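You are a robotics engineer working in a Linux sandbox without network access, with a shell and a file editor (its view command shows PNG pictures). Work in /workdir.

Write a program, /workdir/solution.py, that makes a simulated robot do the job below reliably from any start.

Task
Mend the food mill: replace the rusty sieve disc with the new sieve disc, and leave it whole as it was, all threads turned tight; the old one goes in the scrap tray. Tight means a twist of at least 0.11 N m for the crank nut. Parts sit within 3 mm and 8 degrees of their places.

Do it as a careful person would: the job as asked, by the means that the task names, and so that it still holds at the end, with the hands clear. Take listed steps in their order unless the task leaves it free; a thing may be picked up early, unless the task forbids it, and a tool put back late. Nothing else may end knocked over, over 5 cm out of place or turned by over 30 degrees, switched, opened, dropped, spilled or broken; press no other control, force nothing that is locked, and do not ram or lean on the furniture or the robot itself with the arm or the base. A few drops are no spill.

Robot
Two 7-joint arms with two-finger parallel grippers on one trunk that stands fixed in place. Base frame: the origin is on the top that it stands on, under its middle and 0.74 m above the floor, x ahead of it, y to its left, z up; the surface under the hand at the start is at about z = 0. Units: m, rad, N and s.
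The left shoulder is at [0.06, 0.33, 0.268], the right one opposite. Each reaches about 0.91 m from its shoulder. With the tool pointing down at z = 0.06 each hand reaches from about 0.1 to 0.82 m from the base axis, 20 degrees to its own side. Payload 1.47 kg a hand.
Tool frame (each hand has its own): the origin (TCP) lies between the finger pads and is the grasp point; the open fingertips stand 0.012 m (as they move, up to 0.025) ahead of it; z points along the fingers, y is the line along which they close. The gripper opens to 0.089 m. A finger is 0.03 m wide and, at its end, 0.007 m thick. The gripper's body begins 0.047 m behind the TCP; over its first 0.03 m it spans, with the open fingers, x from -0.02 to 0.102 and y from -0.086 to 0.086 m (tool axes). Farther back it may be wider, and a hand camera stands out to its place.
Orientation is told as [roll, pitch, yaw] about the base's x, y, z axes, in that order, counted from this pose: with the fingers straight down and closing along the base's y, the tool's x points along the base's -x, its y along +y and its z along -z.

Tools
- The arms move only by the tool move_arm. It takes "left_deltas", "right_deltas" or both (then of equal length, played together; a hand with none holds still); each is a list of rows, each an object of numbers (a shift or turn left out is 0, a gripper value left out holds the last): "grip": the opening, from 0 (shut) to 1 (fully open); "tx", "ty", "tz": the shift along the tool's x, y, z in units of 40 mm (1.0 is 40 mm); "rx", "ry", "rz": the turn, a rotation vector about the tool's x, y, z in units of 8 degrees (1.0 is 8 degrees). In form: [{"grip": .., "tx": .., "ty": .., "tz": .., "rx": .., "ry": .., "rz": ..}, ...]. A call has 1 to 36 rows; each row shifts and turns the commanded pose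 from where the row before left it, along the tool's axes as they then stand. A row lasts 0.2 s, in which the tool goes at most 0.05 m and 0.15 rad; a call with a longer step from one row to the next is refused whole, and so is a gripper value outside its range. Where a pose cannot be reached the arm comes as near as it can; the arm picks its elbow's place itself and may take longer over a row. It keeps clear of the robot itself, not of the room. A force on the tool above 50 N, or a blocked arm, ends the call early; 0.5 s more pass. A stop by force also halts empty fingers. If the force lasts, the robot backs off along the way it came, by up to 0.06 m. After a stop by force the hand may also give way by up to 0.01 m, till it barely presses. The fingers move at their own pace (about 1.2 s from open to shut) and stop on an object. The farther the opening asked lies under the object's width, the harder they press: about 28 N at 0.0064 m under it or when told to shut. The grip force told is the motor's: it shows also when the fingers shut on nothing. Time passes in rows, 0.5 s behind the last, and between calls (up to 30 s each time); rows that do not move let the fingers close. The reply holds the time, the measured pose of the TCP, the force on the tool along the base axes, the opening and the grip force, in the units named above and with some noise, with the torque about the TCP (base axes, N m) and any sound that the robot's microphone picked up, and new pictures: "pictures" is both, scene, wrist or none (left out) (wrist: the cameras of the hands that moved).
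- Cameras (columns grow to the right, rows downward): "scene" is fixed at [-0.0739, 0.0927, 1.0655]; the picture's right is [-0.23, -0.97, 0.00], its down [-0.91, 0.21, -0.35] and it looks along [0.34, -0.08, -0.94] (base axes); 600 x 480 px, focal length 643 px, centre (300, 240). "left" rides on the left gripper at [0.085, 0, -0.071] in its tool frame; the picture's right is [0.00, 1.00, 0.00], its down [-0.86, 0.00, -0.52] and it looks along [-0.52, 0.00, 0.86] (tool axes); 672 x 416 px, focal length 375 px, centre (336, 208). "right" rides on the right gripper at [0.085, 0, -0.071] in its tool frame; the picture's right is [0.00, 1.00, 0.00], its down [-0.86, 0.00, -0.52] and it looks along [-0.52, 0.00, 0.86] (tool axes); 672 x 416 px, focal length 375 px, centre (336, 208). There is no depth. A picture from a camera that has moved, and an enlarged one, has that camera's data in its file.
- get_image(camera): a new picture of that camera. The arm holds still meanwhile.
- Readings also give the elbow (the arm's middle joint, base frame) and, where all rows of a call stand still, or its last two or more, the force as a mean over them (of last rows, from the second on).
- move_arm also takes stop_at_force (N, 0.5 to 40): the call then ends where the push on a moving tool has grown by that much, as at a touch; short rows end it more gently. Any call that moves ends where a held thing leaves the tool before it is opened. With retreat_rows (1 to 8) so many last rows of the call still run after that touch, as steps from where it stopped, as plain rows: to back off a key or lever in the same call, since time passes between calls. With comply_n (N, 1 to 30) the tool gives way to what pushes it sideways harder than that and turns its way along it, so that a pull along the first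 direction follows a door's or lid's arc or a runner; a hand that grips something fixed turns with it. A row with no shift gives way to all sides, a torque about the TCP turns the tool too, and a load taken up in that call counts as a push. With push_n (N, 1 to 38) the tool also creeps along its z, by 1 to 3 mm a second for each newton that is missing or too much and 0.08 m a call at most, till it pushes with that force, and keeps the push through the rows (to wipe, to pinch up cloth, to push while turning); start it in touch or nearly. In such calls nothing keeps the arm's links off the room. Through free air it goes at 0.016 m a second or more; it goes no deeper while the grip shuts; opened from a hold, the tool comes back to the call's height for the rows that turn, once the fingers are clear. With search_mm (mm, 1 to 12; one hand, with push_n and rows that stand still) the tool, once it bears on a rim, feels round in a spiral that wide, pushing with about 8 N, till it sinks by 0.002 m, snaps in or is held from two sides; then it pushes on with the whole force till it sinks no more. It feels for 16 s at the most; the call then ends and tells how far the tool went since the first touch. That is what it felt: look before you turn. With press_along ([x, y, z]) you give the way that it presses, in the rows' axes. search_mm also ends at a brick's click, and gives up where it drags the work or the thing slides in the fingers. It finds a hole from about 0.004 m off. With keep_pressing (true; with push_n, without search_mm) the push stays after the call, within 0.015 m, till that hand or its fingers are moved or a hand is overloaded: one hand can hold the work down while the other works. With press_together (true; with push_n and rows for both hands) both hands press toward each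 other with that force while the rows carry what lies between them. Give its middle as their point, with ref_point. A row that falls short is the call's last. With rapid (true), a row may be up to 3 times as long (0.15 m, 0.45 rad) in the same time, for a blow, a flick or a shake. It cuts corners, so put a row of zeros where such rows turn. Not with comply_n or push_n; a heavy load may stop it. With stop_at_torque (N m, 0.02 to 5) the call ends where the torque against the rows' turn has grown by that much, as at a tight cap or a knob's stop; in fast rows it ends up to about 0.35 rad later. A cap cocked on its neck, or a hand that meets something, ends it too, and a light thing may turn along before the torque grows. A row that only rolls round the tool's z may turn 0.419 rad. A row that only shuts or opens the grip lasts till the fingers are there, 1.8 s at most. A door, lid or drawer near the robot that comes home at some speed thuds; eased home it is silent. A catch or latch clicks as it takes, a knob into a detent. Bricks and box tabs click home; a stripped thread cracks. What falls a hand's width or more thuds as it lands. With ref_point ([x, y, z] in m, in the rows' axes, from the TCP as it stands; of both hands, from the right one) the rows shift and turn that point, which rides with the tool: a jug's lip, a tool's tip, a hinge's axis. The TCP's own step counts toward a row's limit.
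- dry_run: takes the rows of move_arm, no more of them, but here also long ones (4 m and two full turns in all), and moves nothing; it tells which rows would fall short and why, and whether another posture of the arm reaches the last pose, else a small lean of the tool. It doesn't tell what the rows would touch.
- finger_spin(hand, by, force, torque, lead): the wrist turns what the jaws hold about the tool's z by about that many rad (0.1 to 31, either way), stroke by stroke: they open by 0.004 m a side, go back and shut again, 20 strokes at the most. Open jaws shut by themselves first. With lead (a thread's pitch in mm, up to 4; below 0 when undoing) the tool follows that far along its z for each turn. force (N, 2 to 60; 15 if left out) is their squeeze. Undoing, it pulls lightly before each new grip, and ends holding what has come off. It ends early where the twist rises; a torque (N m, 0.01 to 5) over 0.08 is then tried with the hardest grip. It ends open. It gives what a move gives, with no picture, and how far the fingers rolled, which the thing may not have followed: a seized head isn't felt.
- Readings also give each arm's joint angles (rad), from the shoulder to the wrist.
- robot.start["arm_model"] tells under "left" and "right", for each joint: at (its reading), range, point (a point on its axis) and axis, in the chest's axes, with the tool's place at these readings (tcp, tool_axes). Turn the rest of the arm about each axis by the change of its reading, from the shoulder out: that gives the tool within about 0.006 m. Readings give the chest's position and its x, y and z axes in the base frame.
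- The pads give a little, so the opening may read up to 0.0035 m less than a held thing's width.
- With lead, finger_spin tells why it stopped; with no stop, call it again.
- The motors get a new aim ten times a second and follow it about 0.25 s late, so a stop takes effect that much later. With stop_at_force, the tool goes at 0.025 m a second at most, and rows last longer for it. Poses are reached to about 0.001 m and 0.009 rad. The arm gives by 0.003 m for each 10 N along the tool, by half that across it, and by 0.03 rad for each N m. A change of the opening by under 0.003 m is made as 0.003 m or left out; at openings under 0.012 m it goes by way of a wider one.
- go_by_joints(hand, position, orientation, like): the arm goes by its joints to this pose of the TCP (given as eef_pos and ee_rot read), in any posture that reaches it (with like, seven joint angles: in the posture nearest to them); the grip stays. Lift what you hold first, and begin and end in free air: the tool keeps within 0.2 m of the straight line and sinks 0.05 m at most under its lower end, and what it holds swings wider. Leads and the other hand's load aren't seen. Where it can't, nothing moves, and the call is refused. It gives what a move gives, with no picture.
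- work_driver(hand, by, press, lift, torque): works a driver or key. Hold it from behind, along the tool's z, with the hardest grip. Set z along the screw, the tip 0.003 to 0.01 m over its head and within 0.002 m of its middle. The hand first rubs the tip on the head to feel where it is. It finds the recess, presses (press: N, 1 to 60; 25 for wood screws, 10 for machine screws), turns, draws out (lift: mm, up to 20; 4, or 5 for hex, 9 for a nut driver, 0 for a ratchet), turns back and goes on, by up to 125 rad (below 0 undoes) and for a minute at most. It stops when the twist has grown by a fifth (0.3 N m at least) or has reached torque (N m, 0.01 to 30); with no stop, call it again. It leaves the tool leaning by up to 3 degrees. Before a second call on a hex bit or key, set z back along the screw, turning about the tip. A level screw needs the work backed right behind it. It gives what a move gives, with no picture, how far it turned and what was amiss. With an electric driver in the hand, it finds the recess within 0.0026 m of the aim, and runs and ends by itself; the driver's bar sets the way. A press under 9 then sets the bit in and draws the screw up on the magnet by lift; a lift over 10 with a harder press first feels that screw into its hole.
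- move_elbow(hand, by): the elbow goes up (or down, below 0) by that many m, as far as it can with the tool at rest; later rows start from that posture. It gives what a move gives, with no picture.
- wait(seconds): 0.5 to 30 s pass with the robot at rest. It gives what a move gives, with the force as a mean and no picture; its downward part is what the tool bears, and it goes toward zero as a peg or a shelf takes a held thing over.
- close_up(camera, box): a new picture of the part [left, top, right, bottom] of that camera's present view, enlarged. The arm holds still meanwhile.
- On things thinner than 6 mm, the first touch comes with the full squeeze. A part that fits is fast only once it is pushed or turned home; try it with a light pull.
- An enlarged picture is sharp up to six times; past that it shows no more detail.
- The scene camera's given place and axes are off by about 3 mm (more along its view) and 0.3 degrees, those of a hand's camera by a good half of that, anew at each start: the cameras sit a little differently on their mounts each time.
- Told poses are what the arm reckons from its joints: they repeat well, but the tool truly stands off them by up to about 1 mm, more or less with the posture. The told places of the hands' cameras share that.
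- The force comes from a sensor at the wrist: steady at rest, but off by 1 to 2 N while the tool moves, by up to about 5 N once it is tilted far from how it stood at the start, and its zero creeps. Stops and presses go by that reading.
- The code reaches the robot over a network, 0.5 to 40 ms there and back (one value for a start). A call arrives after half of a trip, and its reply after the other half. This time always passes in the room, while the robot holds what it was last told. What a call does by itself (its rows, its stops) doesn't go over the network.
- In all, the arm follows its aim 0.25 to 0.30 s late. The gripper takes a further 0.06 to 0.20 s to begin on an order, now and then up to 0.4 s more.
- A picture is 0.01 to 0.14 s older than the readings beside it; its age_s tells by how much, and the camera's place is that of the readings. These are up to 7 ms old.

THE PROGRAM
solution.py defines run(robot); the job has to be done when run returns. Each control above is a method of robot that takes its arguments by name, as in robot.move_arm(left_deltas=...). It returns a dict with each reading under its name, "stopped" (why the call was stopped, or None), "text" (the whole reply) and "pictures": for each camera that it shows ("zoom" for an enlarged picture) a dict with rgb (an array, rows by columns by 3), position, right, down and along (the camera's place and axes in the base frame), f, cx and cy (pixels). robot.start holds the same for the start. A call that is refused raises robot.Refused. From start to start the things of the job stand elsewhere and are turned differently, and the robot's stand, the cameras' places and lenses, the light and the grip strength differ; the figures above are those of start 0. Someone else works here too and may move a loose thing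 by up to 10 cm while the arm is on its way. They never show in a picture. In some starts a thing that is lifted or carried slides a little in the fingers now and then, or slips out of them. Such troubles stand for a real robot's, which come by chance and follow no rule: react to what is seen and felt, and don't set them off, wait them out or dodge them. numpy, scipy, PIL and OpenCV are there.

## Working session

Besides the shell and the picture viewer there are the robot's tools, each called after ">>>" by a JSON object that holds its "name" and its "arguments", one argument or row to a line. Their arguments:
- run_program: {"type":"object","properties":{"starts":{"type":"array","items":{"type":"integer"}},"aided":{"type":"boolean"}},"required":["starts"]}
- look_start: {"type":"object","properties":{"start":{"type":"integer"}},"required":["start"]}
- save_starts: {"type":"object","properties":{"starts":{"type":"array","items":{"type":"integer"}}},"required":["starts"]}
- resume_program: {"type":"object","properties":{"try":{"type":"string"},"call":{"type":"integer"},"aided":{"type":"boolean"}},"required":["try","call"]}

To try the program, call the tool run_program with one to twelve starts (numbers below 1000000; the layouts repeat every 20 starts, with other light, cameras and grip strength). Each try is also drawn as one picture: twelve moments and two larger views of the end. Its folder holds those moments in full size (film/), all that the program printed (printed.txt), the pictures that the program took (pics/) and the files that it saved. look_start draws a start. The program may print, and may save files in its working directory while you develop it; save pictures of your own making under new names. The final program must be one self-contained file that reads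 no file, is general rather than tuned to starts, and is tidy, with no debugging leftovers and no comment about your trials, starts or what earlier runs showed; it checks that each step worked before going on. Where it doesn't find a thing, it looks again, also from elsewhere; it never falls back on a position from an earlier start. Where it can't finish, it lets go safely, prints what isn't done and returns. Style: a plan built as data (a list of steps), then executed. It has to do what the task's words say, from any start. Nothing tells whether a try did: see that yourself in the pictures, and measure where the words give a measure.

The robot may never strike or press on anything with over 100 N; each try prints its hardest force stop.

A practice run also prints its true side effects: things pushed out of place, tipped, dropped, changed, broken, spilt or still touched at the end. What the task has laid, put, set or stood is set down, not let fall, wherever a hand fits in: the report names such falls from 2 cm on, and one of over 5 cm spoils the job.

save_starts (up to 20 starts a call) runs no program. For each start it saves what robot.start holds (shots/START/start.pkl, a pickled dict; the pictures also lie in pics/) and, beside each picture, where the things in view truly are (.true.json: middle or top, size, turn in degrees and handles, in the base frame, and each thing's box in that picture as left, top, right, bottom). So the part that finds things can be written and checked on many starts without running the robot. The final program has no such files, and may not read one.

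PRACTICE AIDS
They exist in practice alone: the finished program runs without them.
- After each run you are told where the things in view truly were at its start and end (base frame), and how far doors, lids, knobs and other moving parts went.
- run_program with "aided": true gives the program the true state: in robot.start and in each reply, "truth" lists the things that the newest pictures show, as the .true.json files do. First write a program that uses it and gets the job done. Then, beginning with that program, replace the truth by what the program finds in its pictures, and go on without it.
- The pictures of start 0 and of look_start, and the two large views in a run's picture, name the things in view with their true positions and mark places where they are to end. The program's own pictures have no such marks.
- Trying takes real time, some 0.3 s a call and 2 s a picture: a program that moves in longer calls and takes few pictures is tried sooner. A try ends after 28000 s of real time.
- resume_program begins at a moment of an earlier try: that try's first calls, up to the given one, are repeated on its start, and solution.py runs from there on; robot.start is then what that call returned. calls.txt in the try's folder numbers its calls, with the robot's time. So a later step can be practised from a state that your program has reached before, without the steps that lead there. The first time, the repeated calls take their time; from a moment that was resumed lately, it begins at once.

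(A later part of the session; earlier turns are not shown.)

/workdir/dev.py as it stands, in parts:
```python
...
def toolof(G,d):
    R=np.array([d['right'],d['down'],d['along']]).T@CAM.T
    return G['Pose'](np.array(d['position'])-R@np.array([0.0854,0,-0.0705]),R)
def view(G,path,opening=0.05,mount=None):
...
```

```bash
cd /workdir && python3 - <<'EOF'
import json,glob,numpy as np,pickle,cv2
for s in list(range(0,32)):
    T={}
    for f in glob.glob(f'shots/{s}/pics/*.true.json'):
        d=json.load(open(f)); d=d if isinstance(d,list) else d.get('things',d)
        for t in d: T[t['name']]=t
    st=pickle.load(open(f'shots/{s}/start.pkl','rb'))
    g=lambda n:(np.array(T[n]['centre'][:2]) if n in T else np.array([np.nan]*2))
    out=[]
    for h in ('left','right'):
        rgb=st['pictures'][h]['rgb'].astype(np.float32); t=np.log(cv2.GaussianBlur(rgb,(0,0),1.5)+10); c=t[...,[0,2]]-t[...,[1]]
        m=c[...,0]<-0.2; w=(rgb.min(2)>140)&(rgb.max(2)<250)&~m
        out.append((np.median(c[m],0).round(2),np.percentile(c[m][:,0],[5,95]).round(2),int(np.median(rgb[m][:,1])),np.median(c[w],0).round(2) if w.sum()>50 else None,round(st['pictures'][h]['f'])))
    print(s,*( ['mill',g('rusty sieve disc'),T['food mill bowl']['yaw'],'disc',g('sieve disc')] if s>=20 else []),*[' '.join(map(str,o)) for o in out])
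EOF
```

```text
0 [-0.38 -0.02] [-0.42 -0.31] 96 [ 0.02 -0.05] 375 [-0.39  0.02] [-0.43 -0.33] 104 [-0.02 -0.01] 375
1 [-0.34 -0.  ] [-0.38 -0.28] 102 [ 0.03 -0.04] 375 [-0.35 -0.  ] [-0.39 -0.29] 98 [ 0.02 -0.03] 375
2 [-0.37  0.  ] [-0.41 -0.31] 95 [ 0.   -0.03] 375 [-0.34 -0.02] [-0.38 -0.29] 75 [ 0.03 -0.04] 375
3 [-0.37  0.  ] [-0.41 -0.31] 97 [-0.01 -0.03] 375 [-0.35 -0.02] [-0.39 -0.29] 96 [ 0.01 -0.05] 375
4 [-0.36  0.02] [-0.4  -0.29] 108 [ 0.03 -0.02] 375 [-0.37  0.04] [-0.41 -0.3 ] 96 [-0. -0.] 375
5 [-0.33 -0.  ] [-0.37 -0.28] 95 [ 0.03 -0.05] 375 [-0.33  0.  ] [-0.37 -0.29] 99 [ 0.03 -0.03] 375
6 [-0.4   0.07] [-0.44 -0.32] 91 [-0.03  0.02] 375 [-0.34  0.04] [-0.37 -0.27] 95 [ 0.03 -0.01] 375
7 [-0.39  0.05] [-0.42 -0.31] 107 [-0.   -0.01] 375 [-0.41  0.05] [-0.44 -0.35] 108 [-0.02  0.  ] 375
8 [-0.4   0.05] [-0.43 -0.32] 101 [-0.02 -0.  ] 375 [-0.36  0.03] [-0.39 -0.27] 96 [ 0.02 -0.02] 375
9 [-0.35  0.02] [-0.4  -0.29] 109 [ 0.01 -0.01] 375 [-0.35  0.  ] [-0.38 -0.29] 86 [ 0.02 -0.02] 375
10 [-0.3  -0.02] [-0.34 -0.24] 95 [ 0.07 -0.07] 375 [-0.39  0.04] [-0.42 -0.32] 81 [-0.03  0.01] 375
11 [-0.38  0.06] [-0.42 -0.32] 108 [-0.01  0.  ] 375 [-0.37  0.05] [-0.41 -0.31] 81 [ 0.01 -0.01] 375
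12 [-0.36  0.03] [-0.4 -0.3] 90 [ 0.01 -0.02] 375 [-0.34  0.  ] [-0.38 -0.3 ] 94 [ 0.03 -0.04] 375
13 [-0.3  -0.04] [-0.34 -0.25] 96 [ 0.05 -0.07] 375 [-0.3  -0.04] [-0.33 -0.24] 88 [ 0.06 -0.05] 375
14 [-0.34  0.02] [-0.37 -0.27] 93 [ 0.03 -0.02] 375 [-0.35 -0.02] [-0.38 -0.29] 83 [ 0.01 -0.04] 375
15 [-0.39 -0.01] [-0.43 -0.33] 107 [-0.02 -0.05] 375 [-0.35 -0.02] [-0.39 -0.28] 95 [ 0.02 -0.04] 375
16 [-0.4   0.06] [-0.43 -0.32] 104 [-0.02  0.  ] 375 [-0.42  0.05] [-0.45 -0.31] 108 [-0.05 -0.  ] 375
17 [-0.36  0.02] [-0.39 -0.31] 76 [ 0.   -0.03] 375 [-0.37  0.03] [-0.39 -0.31] 90 [-0.03 -0.04] 375
18 [-0.35 -0.  ] [-0.39 -0.29] 119 [ 0.03 -0.04] 375 [-0.35 -0.02] [-0.39 -0.29] 121 [ 0.04 -0.05] 375
19 [-0.41  0.09] [-0.44 -0.35] 96 [-0.05  0.04] 375 [-0.36  0.03] [-0.39 -0.28] 88 [-0.   -0.02] 375
20 mill [ 0.219 -0.04 ] -142.0 disc [ 0.349 -0.301] [-0.34  0.01] [-0.38 -0.28] 95 [ 0.03 -0.03] 375 [-0.29 -0.  ] [-0.33 -0.24] 89 [ 0.07 -0.04] 375
21 mill [ 0.203 -0.066] -85.0 disc [ 0.336 -0.268] [-0.4   0.02] [-0.44 -0.33] 94 [-0.02 -0.02] 375 [-0.36  0.  ] [-0.4  -0.28] 97 [ 0.01 -0.02] 375
22 mill [ 0.309 -0.09 ] -91.0 disc [ 0.332 -0.313] [-0.34 -0.01] [-0.38 -0.28] 104 [ 0.02 -0.04] 375 [-0.37 -0.01] [-0.4  -0.31] 93 [-0.   -0.02] 375
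23 mill [ 0.222 -0.089] -110.0 disc [ 0.303 -0.353] [-0.3  -0.06] [-0.34 -0.24] 104 [ 0.07 -0.08] 375 [-0.36 -0.04] [-0.39 -0.31] 102 [ 0.01 -0.06] 375
24 mill [ 0.304 -0.031] -95.0 disc [ 0.338 -0.249] [-0.38  0.03] [-0.42 -0.31] 80 [-0.   -0.01] 375 [-0.33  0.01] [-0.36 -0.25] 89 [ 0.03 -0.03] 375
25 mill [ 0.398 -0.066] -60.0 disc [nan nan] [-0.34 -0.03] [-0.38 -0.28] 107 [ 0.03 -0.06] 375 [-0.36 -0.04] [-0.39 -0.31] 104 [ 0.02 -0.06] 375
26 mill [ 0.334 -0.095] -89.0 disc [ 0.241 -0.284] [-0.36 -0.  ] [-0.4 -0.3] 116 [ 0.01 -0.03] 375 [-0.39  0.01] [-0.42 -0.32] 114 [-0.01 -0.02] 375
27 mill [ 0.313 -0.048] -71.0 disc [ 0.245 -0.293] [-0.38  0.06] [-0.41 -0.32] 99 [-0. -0.] 375 [-0.34  0.03] [-0.38 -0.29] 97 [ 0.03 -0.02] 375
28 mill [ 0.384 -0.197] -75.0 disc [ 0.209 -0.45 ] [-0.35 -0.01] [-0.39 -0.3 ] 75 [ 0.02 -0.05] 375 [-0.32 -0.04] [-0.36 -0.26] 94 [ 0.04 -0.06] 375
29 mill [ 0.313 -0.068] -90.0 disc [ 0.227 -0.27 ] [-0.32  0.03] [-0.35 -0.26] 90 [ 0.04 -0.01] 375 [-0.3  -0.01] [-0.33 -0.23] 81 [ 0.05 -0.05] 375
30 mill [0.334 0.062] -95.0 disc [ 0.162 -0.181] [-0.3  -0.05] [-0.34 -0.24] 105 [ 0.07 -0.07] 375 [-0.32 -0.04] [-0.35 -0.27] 108 [ 0.04 -0.06] 375
31 mill [ 0.249 -0.035] -96.0 disc [ 0.296 -0.238] [-0.38  0.03] [-0.42 -0.31] 101 [-0.   -0.02] 375 [-0.39  0.02] [-0.43 -0.32] 96 [-0.01 -0.02] 375
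```

```bash
cd /workdir && cat > src/a_head.py <<'EOF'
"""Mends the food mill: takes it apart, swaps the sieve disc and builds it up again.

Everything is found in the pictures of the hand cameras, by fitting edge models of the things.
Units are m, rad, N and s; places are in the robot's base frame. A hand's frame has its origin
at the TCP and the base's axes when the fingers point down: z runs from the fingers to the wrist,
y is the line along which they close, and the camera stands out towards -x.
"""
import copy
from dataclasses import dataclass, field

import cv2
import numpy as np
from scipy.spatial.transform import Rotation

UP = np.array([0.0, 0.0, 1.0])


class Trouble(Exception):
    """Something did not go as planned; the step may be tried again."""


# ---------------------------------------------------------------- geometry

def wrap(angle, period=2 * np.pi):
    return (angle + period / 2) % period - period / 2


def heading(angle):
    return np.array([np.cos(angle), np.sin(angle), 0.0])


def turned(vector):
    return Rotation.from_rotvec(vector).as_matrix()


def at_height(point, z):
    return np.array([point[0], point[1], z])


def apart(a, b):
    """Distance of two places as seen from above."""
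    return float(np.hypot(a[0] - b[0], a[1] - b[1]))


def ring(radius, z, count, x=0.0):
    angles = (np.arange(count) + 0.5) * 2 * np.pi / count
    return np.c_[x + radius * np.cos(angles), radius * np.sin(angles), np.full(count, z)]


@dataclass
class Pose:
    p: np.ndarray = field(default_factory=lambda: np.zeros(3))
    R: np.ndarray = field(default_factory=lambda: np.eye(3))

    @staticmethod
    def at(point, yaw=0.0, pitch=0.0):
        return Pose(np.array(point, float), turned(yaw * UP) @ turned([0, pitch, 0]))

    def __matmul__(self, other):
        return Pose(self.p + self.R @ other.p, self.R @ other.R)

    def inverse(self):
        return Pose(-self.R.T @ self.p, self.R.T)

    def apply(self, points):
        return np.asarray(points) @ self.R.T + self.p

    def raised(self, by):
        return Pose(self.p + by * UP, self.R)

    def nudged(self, step, pivot):
        """Shifted by step[:3] and turned by step[3:] (outer axes) about a point of its own."""
        R = turned(step[3:]) @ self.R
        return Pose(self.apply(pivot) + step[:3] - R @ pivot, R)

    def angle_to(self, other):
        return float(np.arccos(np.clip((np.trace(self.R.T @ other.R) - 1) / 2, -1, 1)))

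    @property
    def yaw(self):
        return float(np.arctan2(self.R[1, 0] - self.R[0, 1], self.R[0, 0] + self.R[1, 1]))

    @property
    def lean(self):
        """The turn that is left without the yaw, as a rotation vector."""
        return Rotation.from_matrix(turned(-self.yaw * UP) @ self.R).as_rotvec()

    @property
    def tilt(self):
        return float(np.arccos(np.clip(self.R[2, 2], -1, 1)))


EOF
cat > src/b_shape.py <<'EOF'
# ---------------------------------------------------------------- shapes

class Shape:
    """The edges of a thing, in its own frame, and the solids that may hide edges."""

    def __init__(self, middle):
        self.middle = np.array(middle, float)
        self.points, self.tangents = np.zeros((0, 3)), np.zeros((0, 3))
        self.tubes, self.solids = [], []

    def edge(self, points, tangents):
        self.points = np.vstack([self.points, points])
        self.tangents = np.vstack([self.tangents, tangents])

    def circle(self, radius, z, count, x=0.0):
        self.edge(ring(radius, z, count, x), np.cross(UP, ring(1.0, 0.0, count)))

    def line(self, a, b, count):
        a, b = np.array(a, float), np.array(b, float)
        self.edge(a + np.linspace(0.12, 0.88, count)[:, None] * (b - a),
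                  np.tile((b - a) / np.linalg.norm(b - a), (count, 1)))

    def square(self, half, z, count):
        corners = ring(half * np.sqrt(2), z, 4)
        for k in range(4):
            self.line(corners[k - 1], corners[k], count)

    def tube(self, radius, a, b, count):
        """A round rod from a to b, of which the outline is seen."""
        self.tubes.append((radius, np.array(a, float), np.array(b, float), count))

    def cylinder(self, radius, z0, z1, x=0.0):
        self.solids.append(lambda p: (np.hypot(p[..., 0] - x, p[..., 1]) < radius) & (p[..., 2] > z0) & (p[..., 2] < z1))

    def box(self, low, high, frame=Pose()):
        def inside(p):
            p = frame.inverse().apply(p)
            return np.all((p > low) & (p < high), axis=-1)
        self.solids.append(inside)

    def outline(self, pose, eye):
        """Edge points and their tangents in the thing's own frame, as seen from eye."""
        eye = pose.inverse().apply(eye)
        points, tangents = [self.points], [self.tangents]
        for radius, a, b, count in self.tubes:
            axis = (b - a) / np.linalg.norm(b - a)
            out = (eye - a) - axis * ((eye - a) @ axis)
            distance = np.linalg.norm(out)
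            if distance < 2 * radius:
                continue
            out, c = out / distance, radius / distance
            for side in (-1, 1):
                offset = radius * (c * out + side * np.sqrt(1 - c * c) * np.cross(axis, out))
                points.append(a + offset + np.linspace(0.08, 0.92, count)[:, None] * (b - a))
                tangents.append(np.tile(axis, (count, 1)))
        return np.vstack(points), np.vstack(tangents)

    def hides(self, pose, points, eye):
        """Which of the points this thing, standing at pose, hides from the eye."""
        back = pose.inverse()
        points, eye = back.apply(points), back.apply(eye)
        rays = eye - points
        rays /= np.linalg.norm(rays, axis=1, keepdims=True)
        steps = np.r_[np.arange(0.0012, 0.02, 0.0008), np.arange(0.02, 0.17, 0.0025)]
        probes = points[:, None] + steps[None, :, None] * rays[:, None]
        hidden = np.zeros(len(points), bool)
        for inside in self.solids:
            hidden |= inside(probes).any(axis=1)
        return hidden


EOF
cat > src/c_things.py <<'EOF'
# ---------------------------------------------------------------- the things of the job
# Each has its origin on its axis, level with its underside. The mill's handle points along its -x.

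RIM_Z, RIM_RADIUS, POST_TOP, PITCH = 0.0922, 0.0919, 0.119, 0.00125
TRAY_FLOOR = 0.004


def rim_shape():
    shape = Shape((0, 0, RIM_Z))
    shape.circle(RIM_RADIUS, RIM_Z, 110)
    shape.circle(0.0867, RIM_Z, 110)
    shape.cylinder(0.004, 0.03, POST_TOP)
    return shape


def handle_shape():
    shape = Shape((0, 0, RIM_Z))
    shape.tube(0.011, (-0.115, 0, 0.0815), (-0.198, 0, 0.0815), 16)
    for y in (-0.01, 0.01):
        shape.line((-0.093, y, 0.0833), (-0.111, y, 0.0833), 4)
    return shape


def tray_shape():
    shape = Shape((0, 0, 0.02))
    shape.square(0.0795, 0.02, 24)
    return shape


def disc_shape():
    shape = Shape((0, 0, 0.008))
    shape.circle(0.0589, 0.0035, 90)
    shape.circle(0.011, 0.0035, 16)
    shape.circle(0.011, 0.02, 24)
    shape.circle(0.0045, 0.02, 12)
    shape.tube(0.011, (0, 0, 0.0035), (0, 0, 0.02), 4)
    shape.cylinder(0.0585, 0.0, 0.0031)
    shape.cylinder(0.0106, 0.0, 0.0197)
    return shape


def paddle_shape():
    shape = Shape((0, 0, 0.03))
    shape.circle(0.015, 0.018, 20)
    shape.circle(0.015, 0.0257, 30)
    shape.tube(0.015, (0, 0, 0.018), (0, 0, 0.0257), 3)
    shape.tube(0.011, (0, 0, 0.0257), (0, 0, 0.0578), 10)
    shape.circle(0.011, 0.0578, 24)
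    shape.square(0.0075, 0.0578, 5)
    shape.square(0.0075, 0.068, 9)
    shape.circle(0.0045, 0.068, 12)
    for corner in ring(0.0075 * np.sqrt(2), 0.0578, 4):
        shape.line(corner, at_height(corner, 0.068), 3)
    shape.cylinder(0.0146, 0.018, 0.0254)
    shape.cylinder(0.0106, 0.025, 0.0575)
    shape.box((-0.0072, -0.0072, 0.057), (0.0072, 0.0072, 0.0677))
    for k in range(3):
        blade = Pose.at((0, 0, 0.0136), k * 2 * np.pi / 3) @ Pose(R=turned([0.76, 0, 0]))
        corners = blade.apply([(0.014, -0.009, 0), (0.0507, -0.0167, 0), (0.0507, 0.0154, 0), (0.014, 0.0145, 0)])
        for a, b, count in zip(corners, corners[1:], (9, 6, 9)):
            shape.line(a, b, count)
        shape.box((0.014, -0.008, -0.0006), (0.049, 0.013, 0.0006), blade)
    return shape


def crank_shape():
    shape = Shape((0.03, 0, 0.01))
    shape.circle(0.0164, 0.0, 30)
    shape.circle(0.0164, 0.014, 44)
    shape.tube(0.0164, (0, 0, 0), (0, 0, 0.014), 4)
    shape.square(0.0079, 0.014, 8)
    for y in (-0.008, 0.008):
        shape.line((0.012, y, 0.004), (0.068, y, 0.004), 14)
    shape.tube(0.0126, (0.0656, 0, 0.02), (0.0656, 0, 0.03), 4)
    shape.circle(0.0108, 0.0325, 14, x=0.0656)
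    shape.cylinder(0.016, 0.0003, 0.0137)
    shape.cylinder(0.0118, 0.016, 0.0305, x=0.0656)
    shape.cylinder(0.0065, 0.0, 0.017, x=0.0656)
    shape.box((0, -0.0077, 0.0003), (0.073, 0.0077, 0.0037))
    return shape


def nut_shape():
    shape = Shape((0, 0, 0.0085))
    shape.circle(0.0144, 0.017, 40)
    shape.circle(0.0135, 0.0, 24)
    shape.circle(0.0052, 0.017, 12)
    shape.tube(0.0144, (0, 0, 0.001), (0, 0, 0.017), 5)
    shape.cylinder(0.0132, 0.0003, 0.0167)
    return shape


@dataclass(eq=False)
class Thing:
    name: str
    shape: Shape
    radius: float           # round the shape's middle
    fill: float             # the share of that circle that it covers
    colour: str
    patch: np.ndarray       # points on it that have that colour
    period: float = 0.0     # the turn after which it looks the same; 0 if it is round
    width: float = 0.0      # between the fingers
    grip_z: float = 0.0     # the TCP's height over its underside, when held
    seat_z: float = 0.0     # its underside's height in the mill
    entry_z: float = 0.0    # that height where it begins to slide on
    play: float = 0.0       # how far it may be off there


RIM, HANDLE = rim_shape(), handle_shape()
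TRAY = Thing('scrap tray', tray_shape(), 0.11, 0.65, 'yellow', ring(0.068, TRAY_FLOOR, 24), np.pi / 2)
OLD_DISC, NEW_DISC = (Thing(name, disc_shape(), 0.06, 0.9, colour, ring(0.045, 0.0035, 40), 0.0, 0.0215, 0.034,
                            0.032, POST_TOP, 0.0012)
                      for name, colour in (('rusty sieve disc', 'rust'), ('new sieve disc', 'grey')))
PADDLE = Thing('paddle', paddle_shape(), 0.055, 0.25, 'any', ring(0.006, 0.068, 8), 2 * np.pi, 0.0218, 0.064,
               0.036, POST_TOP - 0.018, 0.0012)
CRANK = Thing('crank', crank_shape(), 0.05, 0.25, 'red', ring(0.005, 0.03, 8, x=0.0656), 2 * np.pi, 0.0329, 0.028,
              0.094, 0.104, 0.0006)
NUT = Thing('crank nut', nut_shape(), 0.017, 0.8, 'black', ring(0.01, 0.017, 12), 0.0, 0.0287, 0.0275,
            0.1087, POST_TOP, 0.0012)


EOF
cat > src/d_view.py <<'EOF'
# ---------------------------------------------------------------- pictures

COLOURS = {     # by the logarithms of red over green and of blue over green, and by green itself
    'any': lambda r, b, g: g >= 0,
    'red': lambda r, b, g: r > 0.5,
    'yellow': lambda r, b, g: (b < -0.4) & (r < 0.4),
    'rust': lambda r, b, g: (r > 0.12) & (r - b > 0.3),
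    'grey': lambda r, b, g: (np.abs(r) < 0.2) & (r - b < 0.3),
    'black': lambda r, b, g: (np.abs(r) < 0.22) & (g < 105),
}


def finger_reach(opening):
    """How far the fingertips stand ahead of the TCP."""
    return float(np.interp(opening, [0, 0.02, 0.033, 0.05, 0.07, 0.089], [0.0246, 0.0256, 0.025, 0.0231, 0.019, 0.0126]))


def finger_corners(opening, side):
    """Boxes (as corner points in the hand's frame) that enclose one finger."""
    tip, inner = -finger_reach(opening) - 0.0015, opening / 2 - 0.0005
    boxes = [(0.0165, 0.0095, 0.0, 0.022), (0.0175, 0.016, 0.02, 0.045), (0.0185, 0.033, 0.04, 0.058), (0.0185, 0.06, 0.056, 0.075)]
    return [np.array([[x, side * y, tip + z] for x in (-half, half) for y in (inner, inner + thick) for z in (z0, z1)])
            for half, thick, z0, z1 in boxes]


def sample(image, x, y, nearest=False):
    """The image's values at these columns and rows; zero outside."""
    count, width = x.size, 1024
    maps = np.full((2, count // width + 1, width), -9, np.float32)
    maps.reshape(2, -1)[:, :count] = np.clip(x, -9, 9000).ravel(), np.clip(y, -9, 9000).ravel()
    values = cv2.remap(image, maps[0], maps[1], cv2.INTER_NEAREST if nearest else cv2.INTER_LINEAR)
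    return values.reshape((-1,) + image.shape[2:])[:count].reshape(x.shape + image.shape[2:])


class View:
    """A picture with its camera. mount is the camera's true place in the frame of its told one."""

    def __init__(self, picture, hand_pose, opening, mount):
        rgb = np.asarray(picture['rgb'], np.float32)
        axes = np.array([picture['right'], picture['down'], picture['along']], float).T
        self.told = Pose(np.array(picture['position'], float), Rotation.from_matrix(axes).as_matrix())
        self.camera, self.hand_pose = self.told @ mount, hand_pose
        self.f, self.centre = picture['f'], np.array([picture['cx'], picture['cy']]) - 0.5
        self.tone = cv2.GaussianBlur(np.log(rgb + 25), (0, 0), 0.8)
        smooth = cv2.GaussianBlur(rgb, (0, 0), 1.2)
        self.tint = np.dstack([np.log((smooth[..., [0, 2]] + 10) / (smooth[..., [1]] + 10)), smooth[..., 1]])
        self.free = np.ones(rgb.shape[:2], np.uint8)
        for corners in finger_corners(opening, -1) + finger_corners(opening, 1):
            cv2.fillConvexPoly(self.free, cv2.convexHull(self.project(hand_pose.apply(corners)).astype(np.int32)), 0)
        self.free[:3] = self.free[-3:] = self.free[:, :3] = self.free[:, -3:] = 0
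        self.table_tint = None
        self._fields = {}

    def in_hand_frame(self):
        view = copy.copy(self)
        view.camera = self.hand_pose.inverse() @ self.camera
        return view

    def project(self, points):
        local = self.camera.inverse().apply(points)
        return self.centre + self.f * local[..., :2] / np.maximum(local[..., 2:], 0.005)

    def pixel_size(self, point):
        return float(np.linalg.norm(point - self.camera.p)) / self.f

    def at(self, image, points):
        pixels = self.project(points)
        return sample(image, pixels[..., 0], pixels[..., 1], nearest=True)

    def sees(self, points):
        return self.at(self.free, points) > 0

    def commonest_tint(self):
        """The commonest colour that is not a grey: from high above the table, the table's."""
        tints = self.tint[self.free > 0][::7, :2]
        tints = tints[np.linalg.norm(tints, axis=1) > 0.18]
        if len(tints) < 500:
            raise Trouble('the table is not in view')
        counts, r, b = np.histogram2d(*tints.T, bins=24, range=[(-1.2, 1.2)] * 2)
        i, j = np.unravel_index(counts.argmax(), counts.shape)
        return np.median(tints[np.linalg.norm(tints - (r[i] + 0.05, b[j] + 0.05), axis=1) < 0.15], axis=0)

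    def shows_table(self, points):
        off = np.linalg.norm(self.at(self.tint, points)[..., :2] - self.table_tint, axis=-1)
        return self.sees(points) & (off < 0.45 * np.linalg.norm(self.table_tint))

    def shows(self, colour, points):
        """Of the points in view, the share that has this colour; None if too few are in view."""
        tints = self.at(self.tint, points)[self.sees(points)]
        return float(COLOURS[colour](*tints.T).mean()) if len(tints) >= 4 else None

    def edge_field(self, blur=0.0):
        """Per pixel, the edge's direction as a doubled angle, with a length of 0 to 1 for its clearness."""
        if blur not in self._fields:
            if blur:
                self._fields[blur] = cv2.GaussianBlur(self.edge_field(), (0, 0), blur) * float(np.hypot(1, blur / 1.5))
            else:
                gx, gy = (cv2.Sobel(self.tone, cv2.CV_32F, *order) / 8 for order in ((1, 0), (0, 1)))
                xx, yy, xy = (gx * gx).sum(2), (gy * gy).sum(2), (gx * gy).sum(2)
                weight = self.free / (xx + yy + 0.06 ** 2)
                self._fields[blur] = np.dstack([(xx - yy) * weight, 2 * xy * weight]).astype(np.float32)
        return self._fields[blur]

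    def normals(self, points, tangents):
        pixels = self.project(points)
        along = self.project(points + 1e-4 * tangents) - pixels
        along /= np.linalg.norm(along, axis=-1, keepdims=True) + 1e-9
        return pixels, np.stack([-along[..., 1], along[..., 0]], -1)

    def edges(self, shape, pose, others=(), in_view=True):
        """The shape's edge points and tangents (own frame) that neither it nor the other (shape, pose) hide."""
        points, tangents = shape.outline(pose, self.camera.p)
        keep = self.sees(pose.apply(points)) if in_view else np.ones(len(points), bool)
        for other, where in [(shape, pose), *others]:
            keep[keep] = ~other.hides(where, pose.apply(points[keep]), self.camera.p)
        return points[keep], tangents[keep]

    def agreement(self, points, tangents, shifts=np.zeros((1, 3)), blur=0.0):
        """For each shift, the sum of how well the picture's edges lie along the given ones (up to 1 each)."""
        _, n = self.normals(points, tangents)
        doubled = np.c_[n[:, 0] ** 2 - n[:, 1] ** 2, 2 * n[:, 0] * n[:, 1]].astype(np.float32).ravel()
        local = self.camera.inverse().apply(points).astype(np.float32)
        shifts = (shifts @ self.camera.R).astype(np.float32)
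        sums = []
        for chunk in np.array_split(shifts, len(shifts) // 2000 + 1):
            x, y, z = (local[None, :, k] + chunk[:, None, k] for k in range(3))
            scale = np.float32(self.f) / np.maximum(z, np.float32(0.005))
            found = sample(self.edge_field(blur), x * scale + float(self.centre[0]), y * scale + float(self.centre[1]))
            sums.append(found.reshape(len(chunk), -1) @ doubled)
        return np.concatenate(sums)

    def pull(self, points, tangents, reach):
        """Where the picture's edges within reach (pixels) pull these points to: targets, normals, weights."""
        pixels, normals = self.normals(points, tangents)
        offsets = np.arange(-round(2 * reach) - 2, round(2 * reach) + 3) / 2
        across = pixels[:, None] + offsets[None, :, None] * normals[:, None]
        side = np.c_[normals[:, 1], -normals[:, 0]][:, None]
        profile = sum(sample(self.tone, *np.moveaxis(across + k * side, -1, 0)) for k in (-2, -1, 0, 1, 2)) / 5
        slope = np.linalg.norm(profile[:, 2:] - profile[:, :-2], axis=2)
        before, middle, after = slope[:, :-2], slope[:, 1:-1], slope[:, 2:]
        merit = np.sqrt(middle) * ((middle >= before) & (middle > after)) * np.exp(-(offsets[2:-2] / reach) ** 2)
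        best = np.arange(len(pixels)), merit.argmax(axis=1)
        bend = np.minimum((before - 2 * middle + after)[best], -1e-6)
        offset = offsets[2:-2][best[1]] + np.clip(0.5 * (before - after)[best] / bend, -0.5, 0.5) / 2
        clearness = (merit[best] > 0) * middle[best] ** 2 / (middle[best] ** 2 + 0.05 ** 2)
        return pixels + offset[:, None] * normals, normals, np.sqrt(clearness / (1 + (2 * offset / reach) ** 2)) / 2

    def misfit(self, points, pull):
        targets, normals, weights = pull
        return ((self.project(points) - targets) * normals).sum(1) * weights


EOF
cat > src/e_find.py <<'EOF'
# ---------------------------------------------------------------- fitting shapes to pictures

FLAT = np.array([0.005, 0.005, 0, 0, 0, 0.1])       # slack of x, y, z and the turns for a thing that stands


def quality(views, shape, pose, others=()):
    """How well the pictures show the shape's edges, from 0 to 1; a shape that is mostly out of view counts less."""
    total, count = 0.0, 0
    for view in views:
        points, tangents = view.edges(shape, pose, others)
        total += view.agreement(pose.apply(points), tangents @ pose.R.T)[0]
        count += len(points)
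    return float(total / max(count, 0.2 * len(shape.points), 16))


def search(views, shape, guesses, span, others=()):
    """Slides each guessed pose over a grid (span: half its sides); gives the best place of each, best first."""
    span = np.array(span, float)
    pixel = min(view.pixel_size(guesses[0].apply(shape.middle)) for view in views)
    places = 40000 / len(guesses) if span.max() > 0.05 else 600
    step = max(1.6 * pixel, 2 * (np.prod(span[span > 0]) / places) ** (1 / np.count_nonzero(span)))
    shifts = np.stack(np.meshgrid(*[np.arange(-round(s / step), round(s / step) + 1) * step for s in span]), -1).reshape(-1, 3)
    found = []
    for pose in guesses:
        scores, count = 0.0, 1
        for view in views:
            points, tangents = view.edges(shape, pose, others, in_view=False)
            blur = round(step / view.pixel_size(pose.apply(shape.middle))) / 2
            scores = scores + view.agreement(pose.apply(points), tangents @ pose.R.T, shifts, blur)
            count += len(points)
        found.append((scores.max() / count, Pose(pose.p + shifts[scores.argmax()], pose.R)))
    return [pose for _, pose in sorted(found, key=lambda item: -item[0])]


def gauss_newton(misfit, state, slack):
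    """One step for the state, whose parts may stray from zero by about slack (0: fixed)."""
    free = np.flatnonzero(slack)
    base = misfit(state)
    columns = np.array([(misfit(state + 1e-5 * np.eye(len(state))[k]) - base) / 1e-5 for k in free]).T
    prior = 1 / np.asarray(slack, float)[free] ** 2
    state = state.copy()
    state[free] -= np.linalg.solve(columns.T @ columns + np.diag(prior), columns.T @ base + prior * state[free])
    return state


def refine(views, shape, guess, slack, others=()):
    """The pose near guess that lays the shape's edges on those of the views."""
    state = np.zeros(6)
    for turn, reach in enumerate((4, 3, 2, 2, 1.5, 1.5)):
        pose = guess.nudged(state, shape.middle)
        if turn % 3 == 0:
            edges = [(view, *view.edges(shape, pose, others)) for view in views]
        pulls = [(view, points, view.pull(pose.apply(points), tangents @ pose.R.T, reach))
                 for view, points, tangents in edges if len(points) >= 10]
        if not pulls:
            break
        state = gauss_newton(lambda trial: np.concatenate([view.misfit(guess.nudged(trial, shape.middle).apply(points), pull)
                                                           for view, points, pull in pulls]), state, slack)
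    return guess.nudged(state, shape.middle)


def locate(views, shape, guesses, span, slack, others=()):
    """Searches round the guesses and refines the best few; gives the best quality with its pose."""
    distinct = []
    for pose in search(views, shape, guesses, span, others):
        if len(distinct) < 3 and all(pose.angle_to(other) > 0.3 for other in distinct):
            distinct.append(pose)
    fits = [refine(views, shape, pose, slack, others) for pose in distinct]
    return max(((quality(views, shape, pose, others), pose) for pose in fits), key=lambda item: item[0])


def calibrate(views, mill):
    """From views of the rim with the hand turned different ways: the camera's mount and the mill's place."""
    def unpack(state):
        for view in views:
            view.camera = view.told @ Pose(state[:3], turned(state[3:6]))
        return RIM.points + mill.p + np.r_[state[6:], 0]

    def misfit(state):
        points = unpack(state)
        return np.concatenate([view.misfit(points[seen], pull) for view, seen, pull in pulls])

    state = np.zeros(8)
    for reach in (9, 6, 5, 4, 3, 2, 2, 1.5, 1.5):
        if reach == 9:      # the first pull is towards the rim as it was found in each view by itself
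            rims = [locate([view], RIM, [mill], (0.008, 0.008, 0.004), (0.005, 0.005, 0.005, 0.01, 0.01, 0))[1] for view in views]
            pulls = [(view, seen, view.pull(rim.apply(RIM.points[seen]), RIM.tangents[seen] @ rim.R.T, 2))
                     for view, rim in zip(views, rims) for seen in [view.sees(rim.apply(RIM.points))]]
            mill = Pose(mill.p)
        state = gauss_newton(misfit, state, [0.002] * 3 + [0.004] * 3 + [0.01] * 2)
        points = unpack(state)
        pulls = [(view, seen, view.pull(points[seen], RIM.tangents[seen], min(reach, 3))) for view in views for seen in [view.sees(points)]]
    return Pose(state[:3], turned(state[3:6])), mill.p + np.r_[state[6:], 0]


EOF
```

```text
(no output)
```

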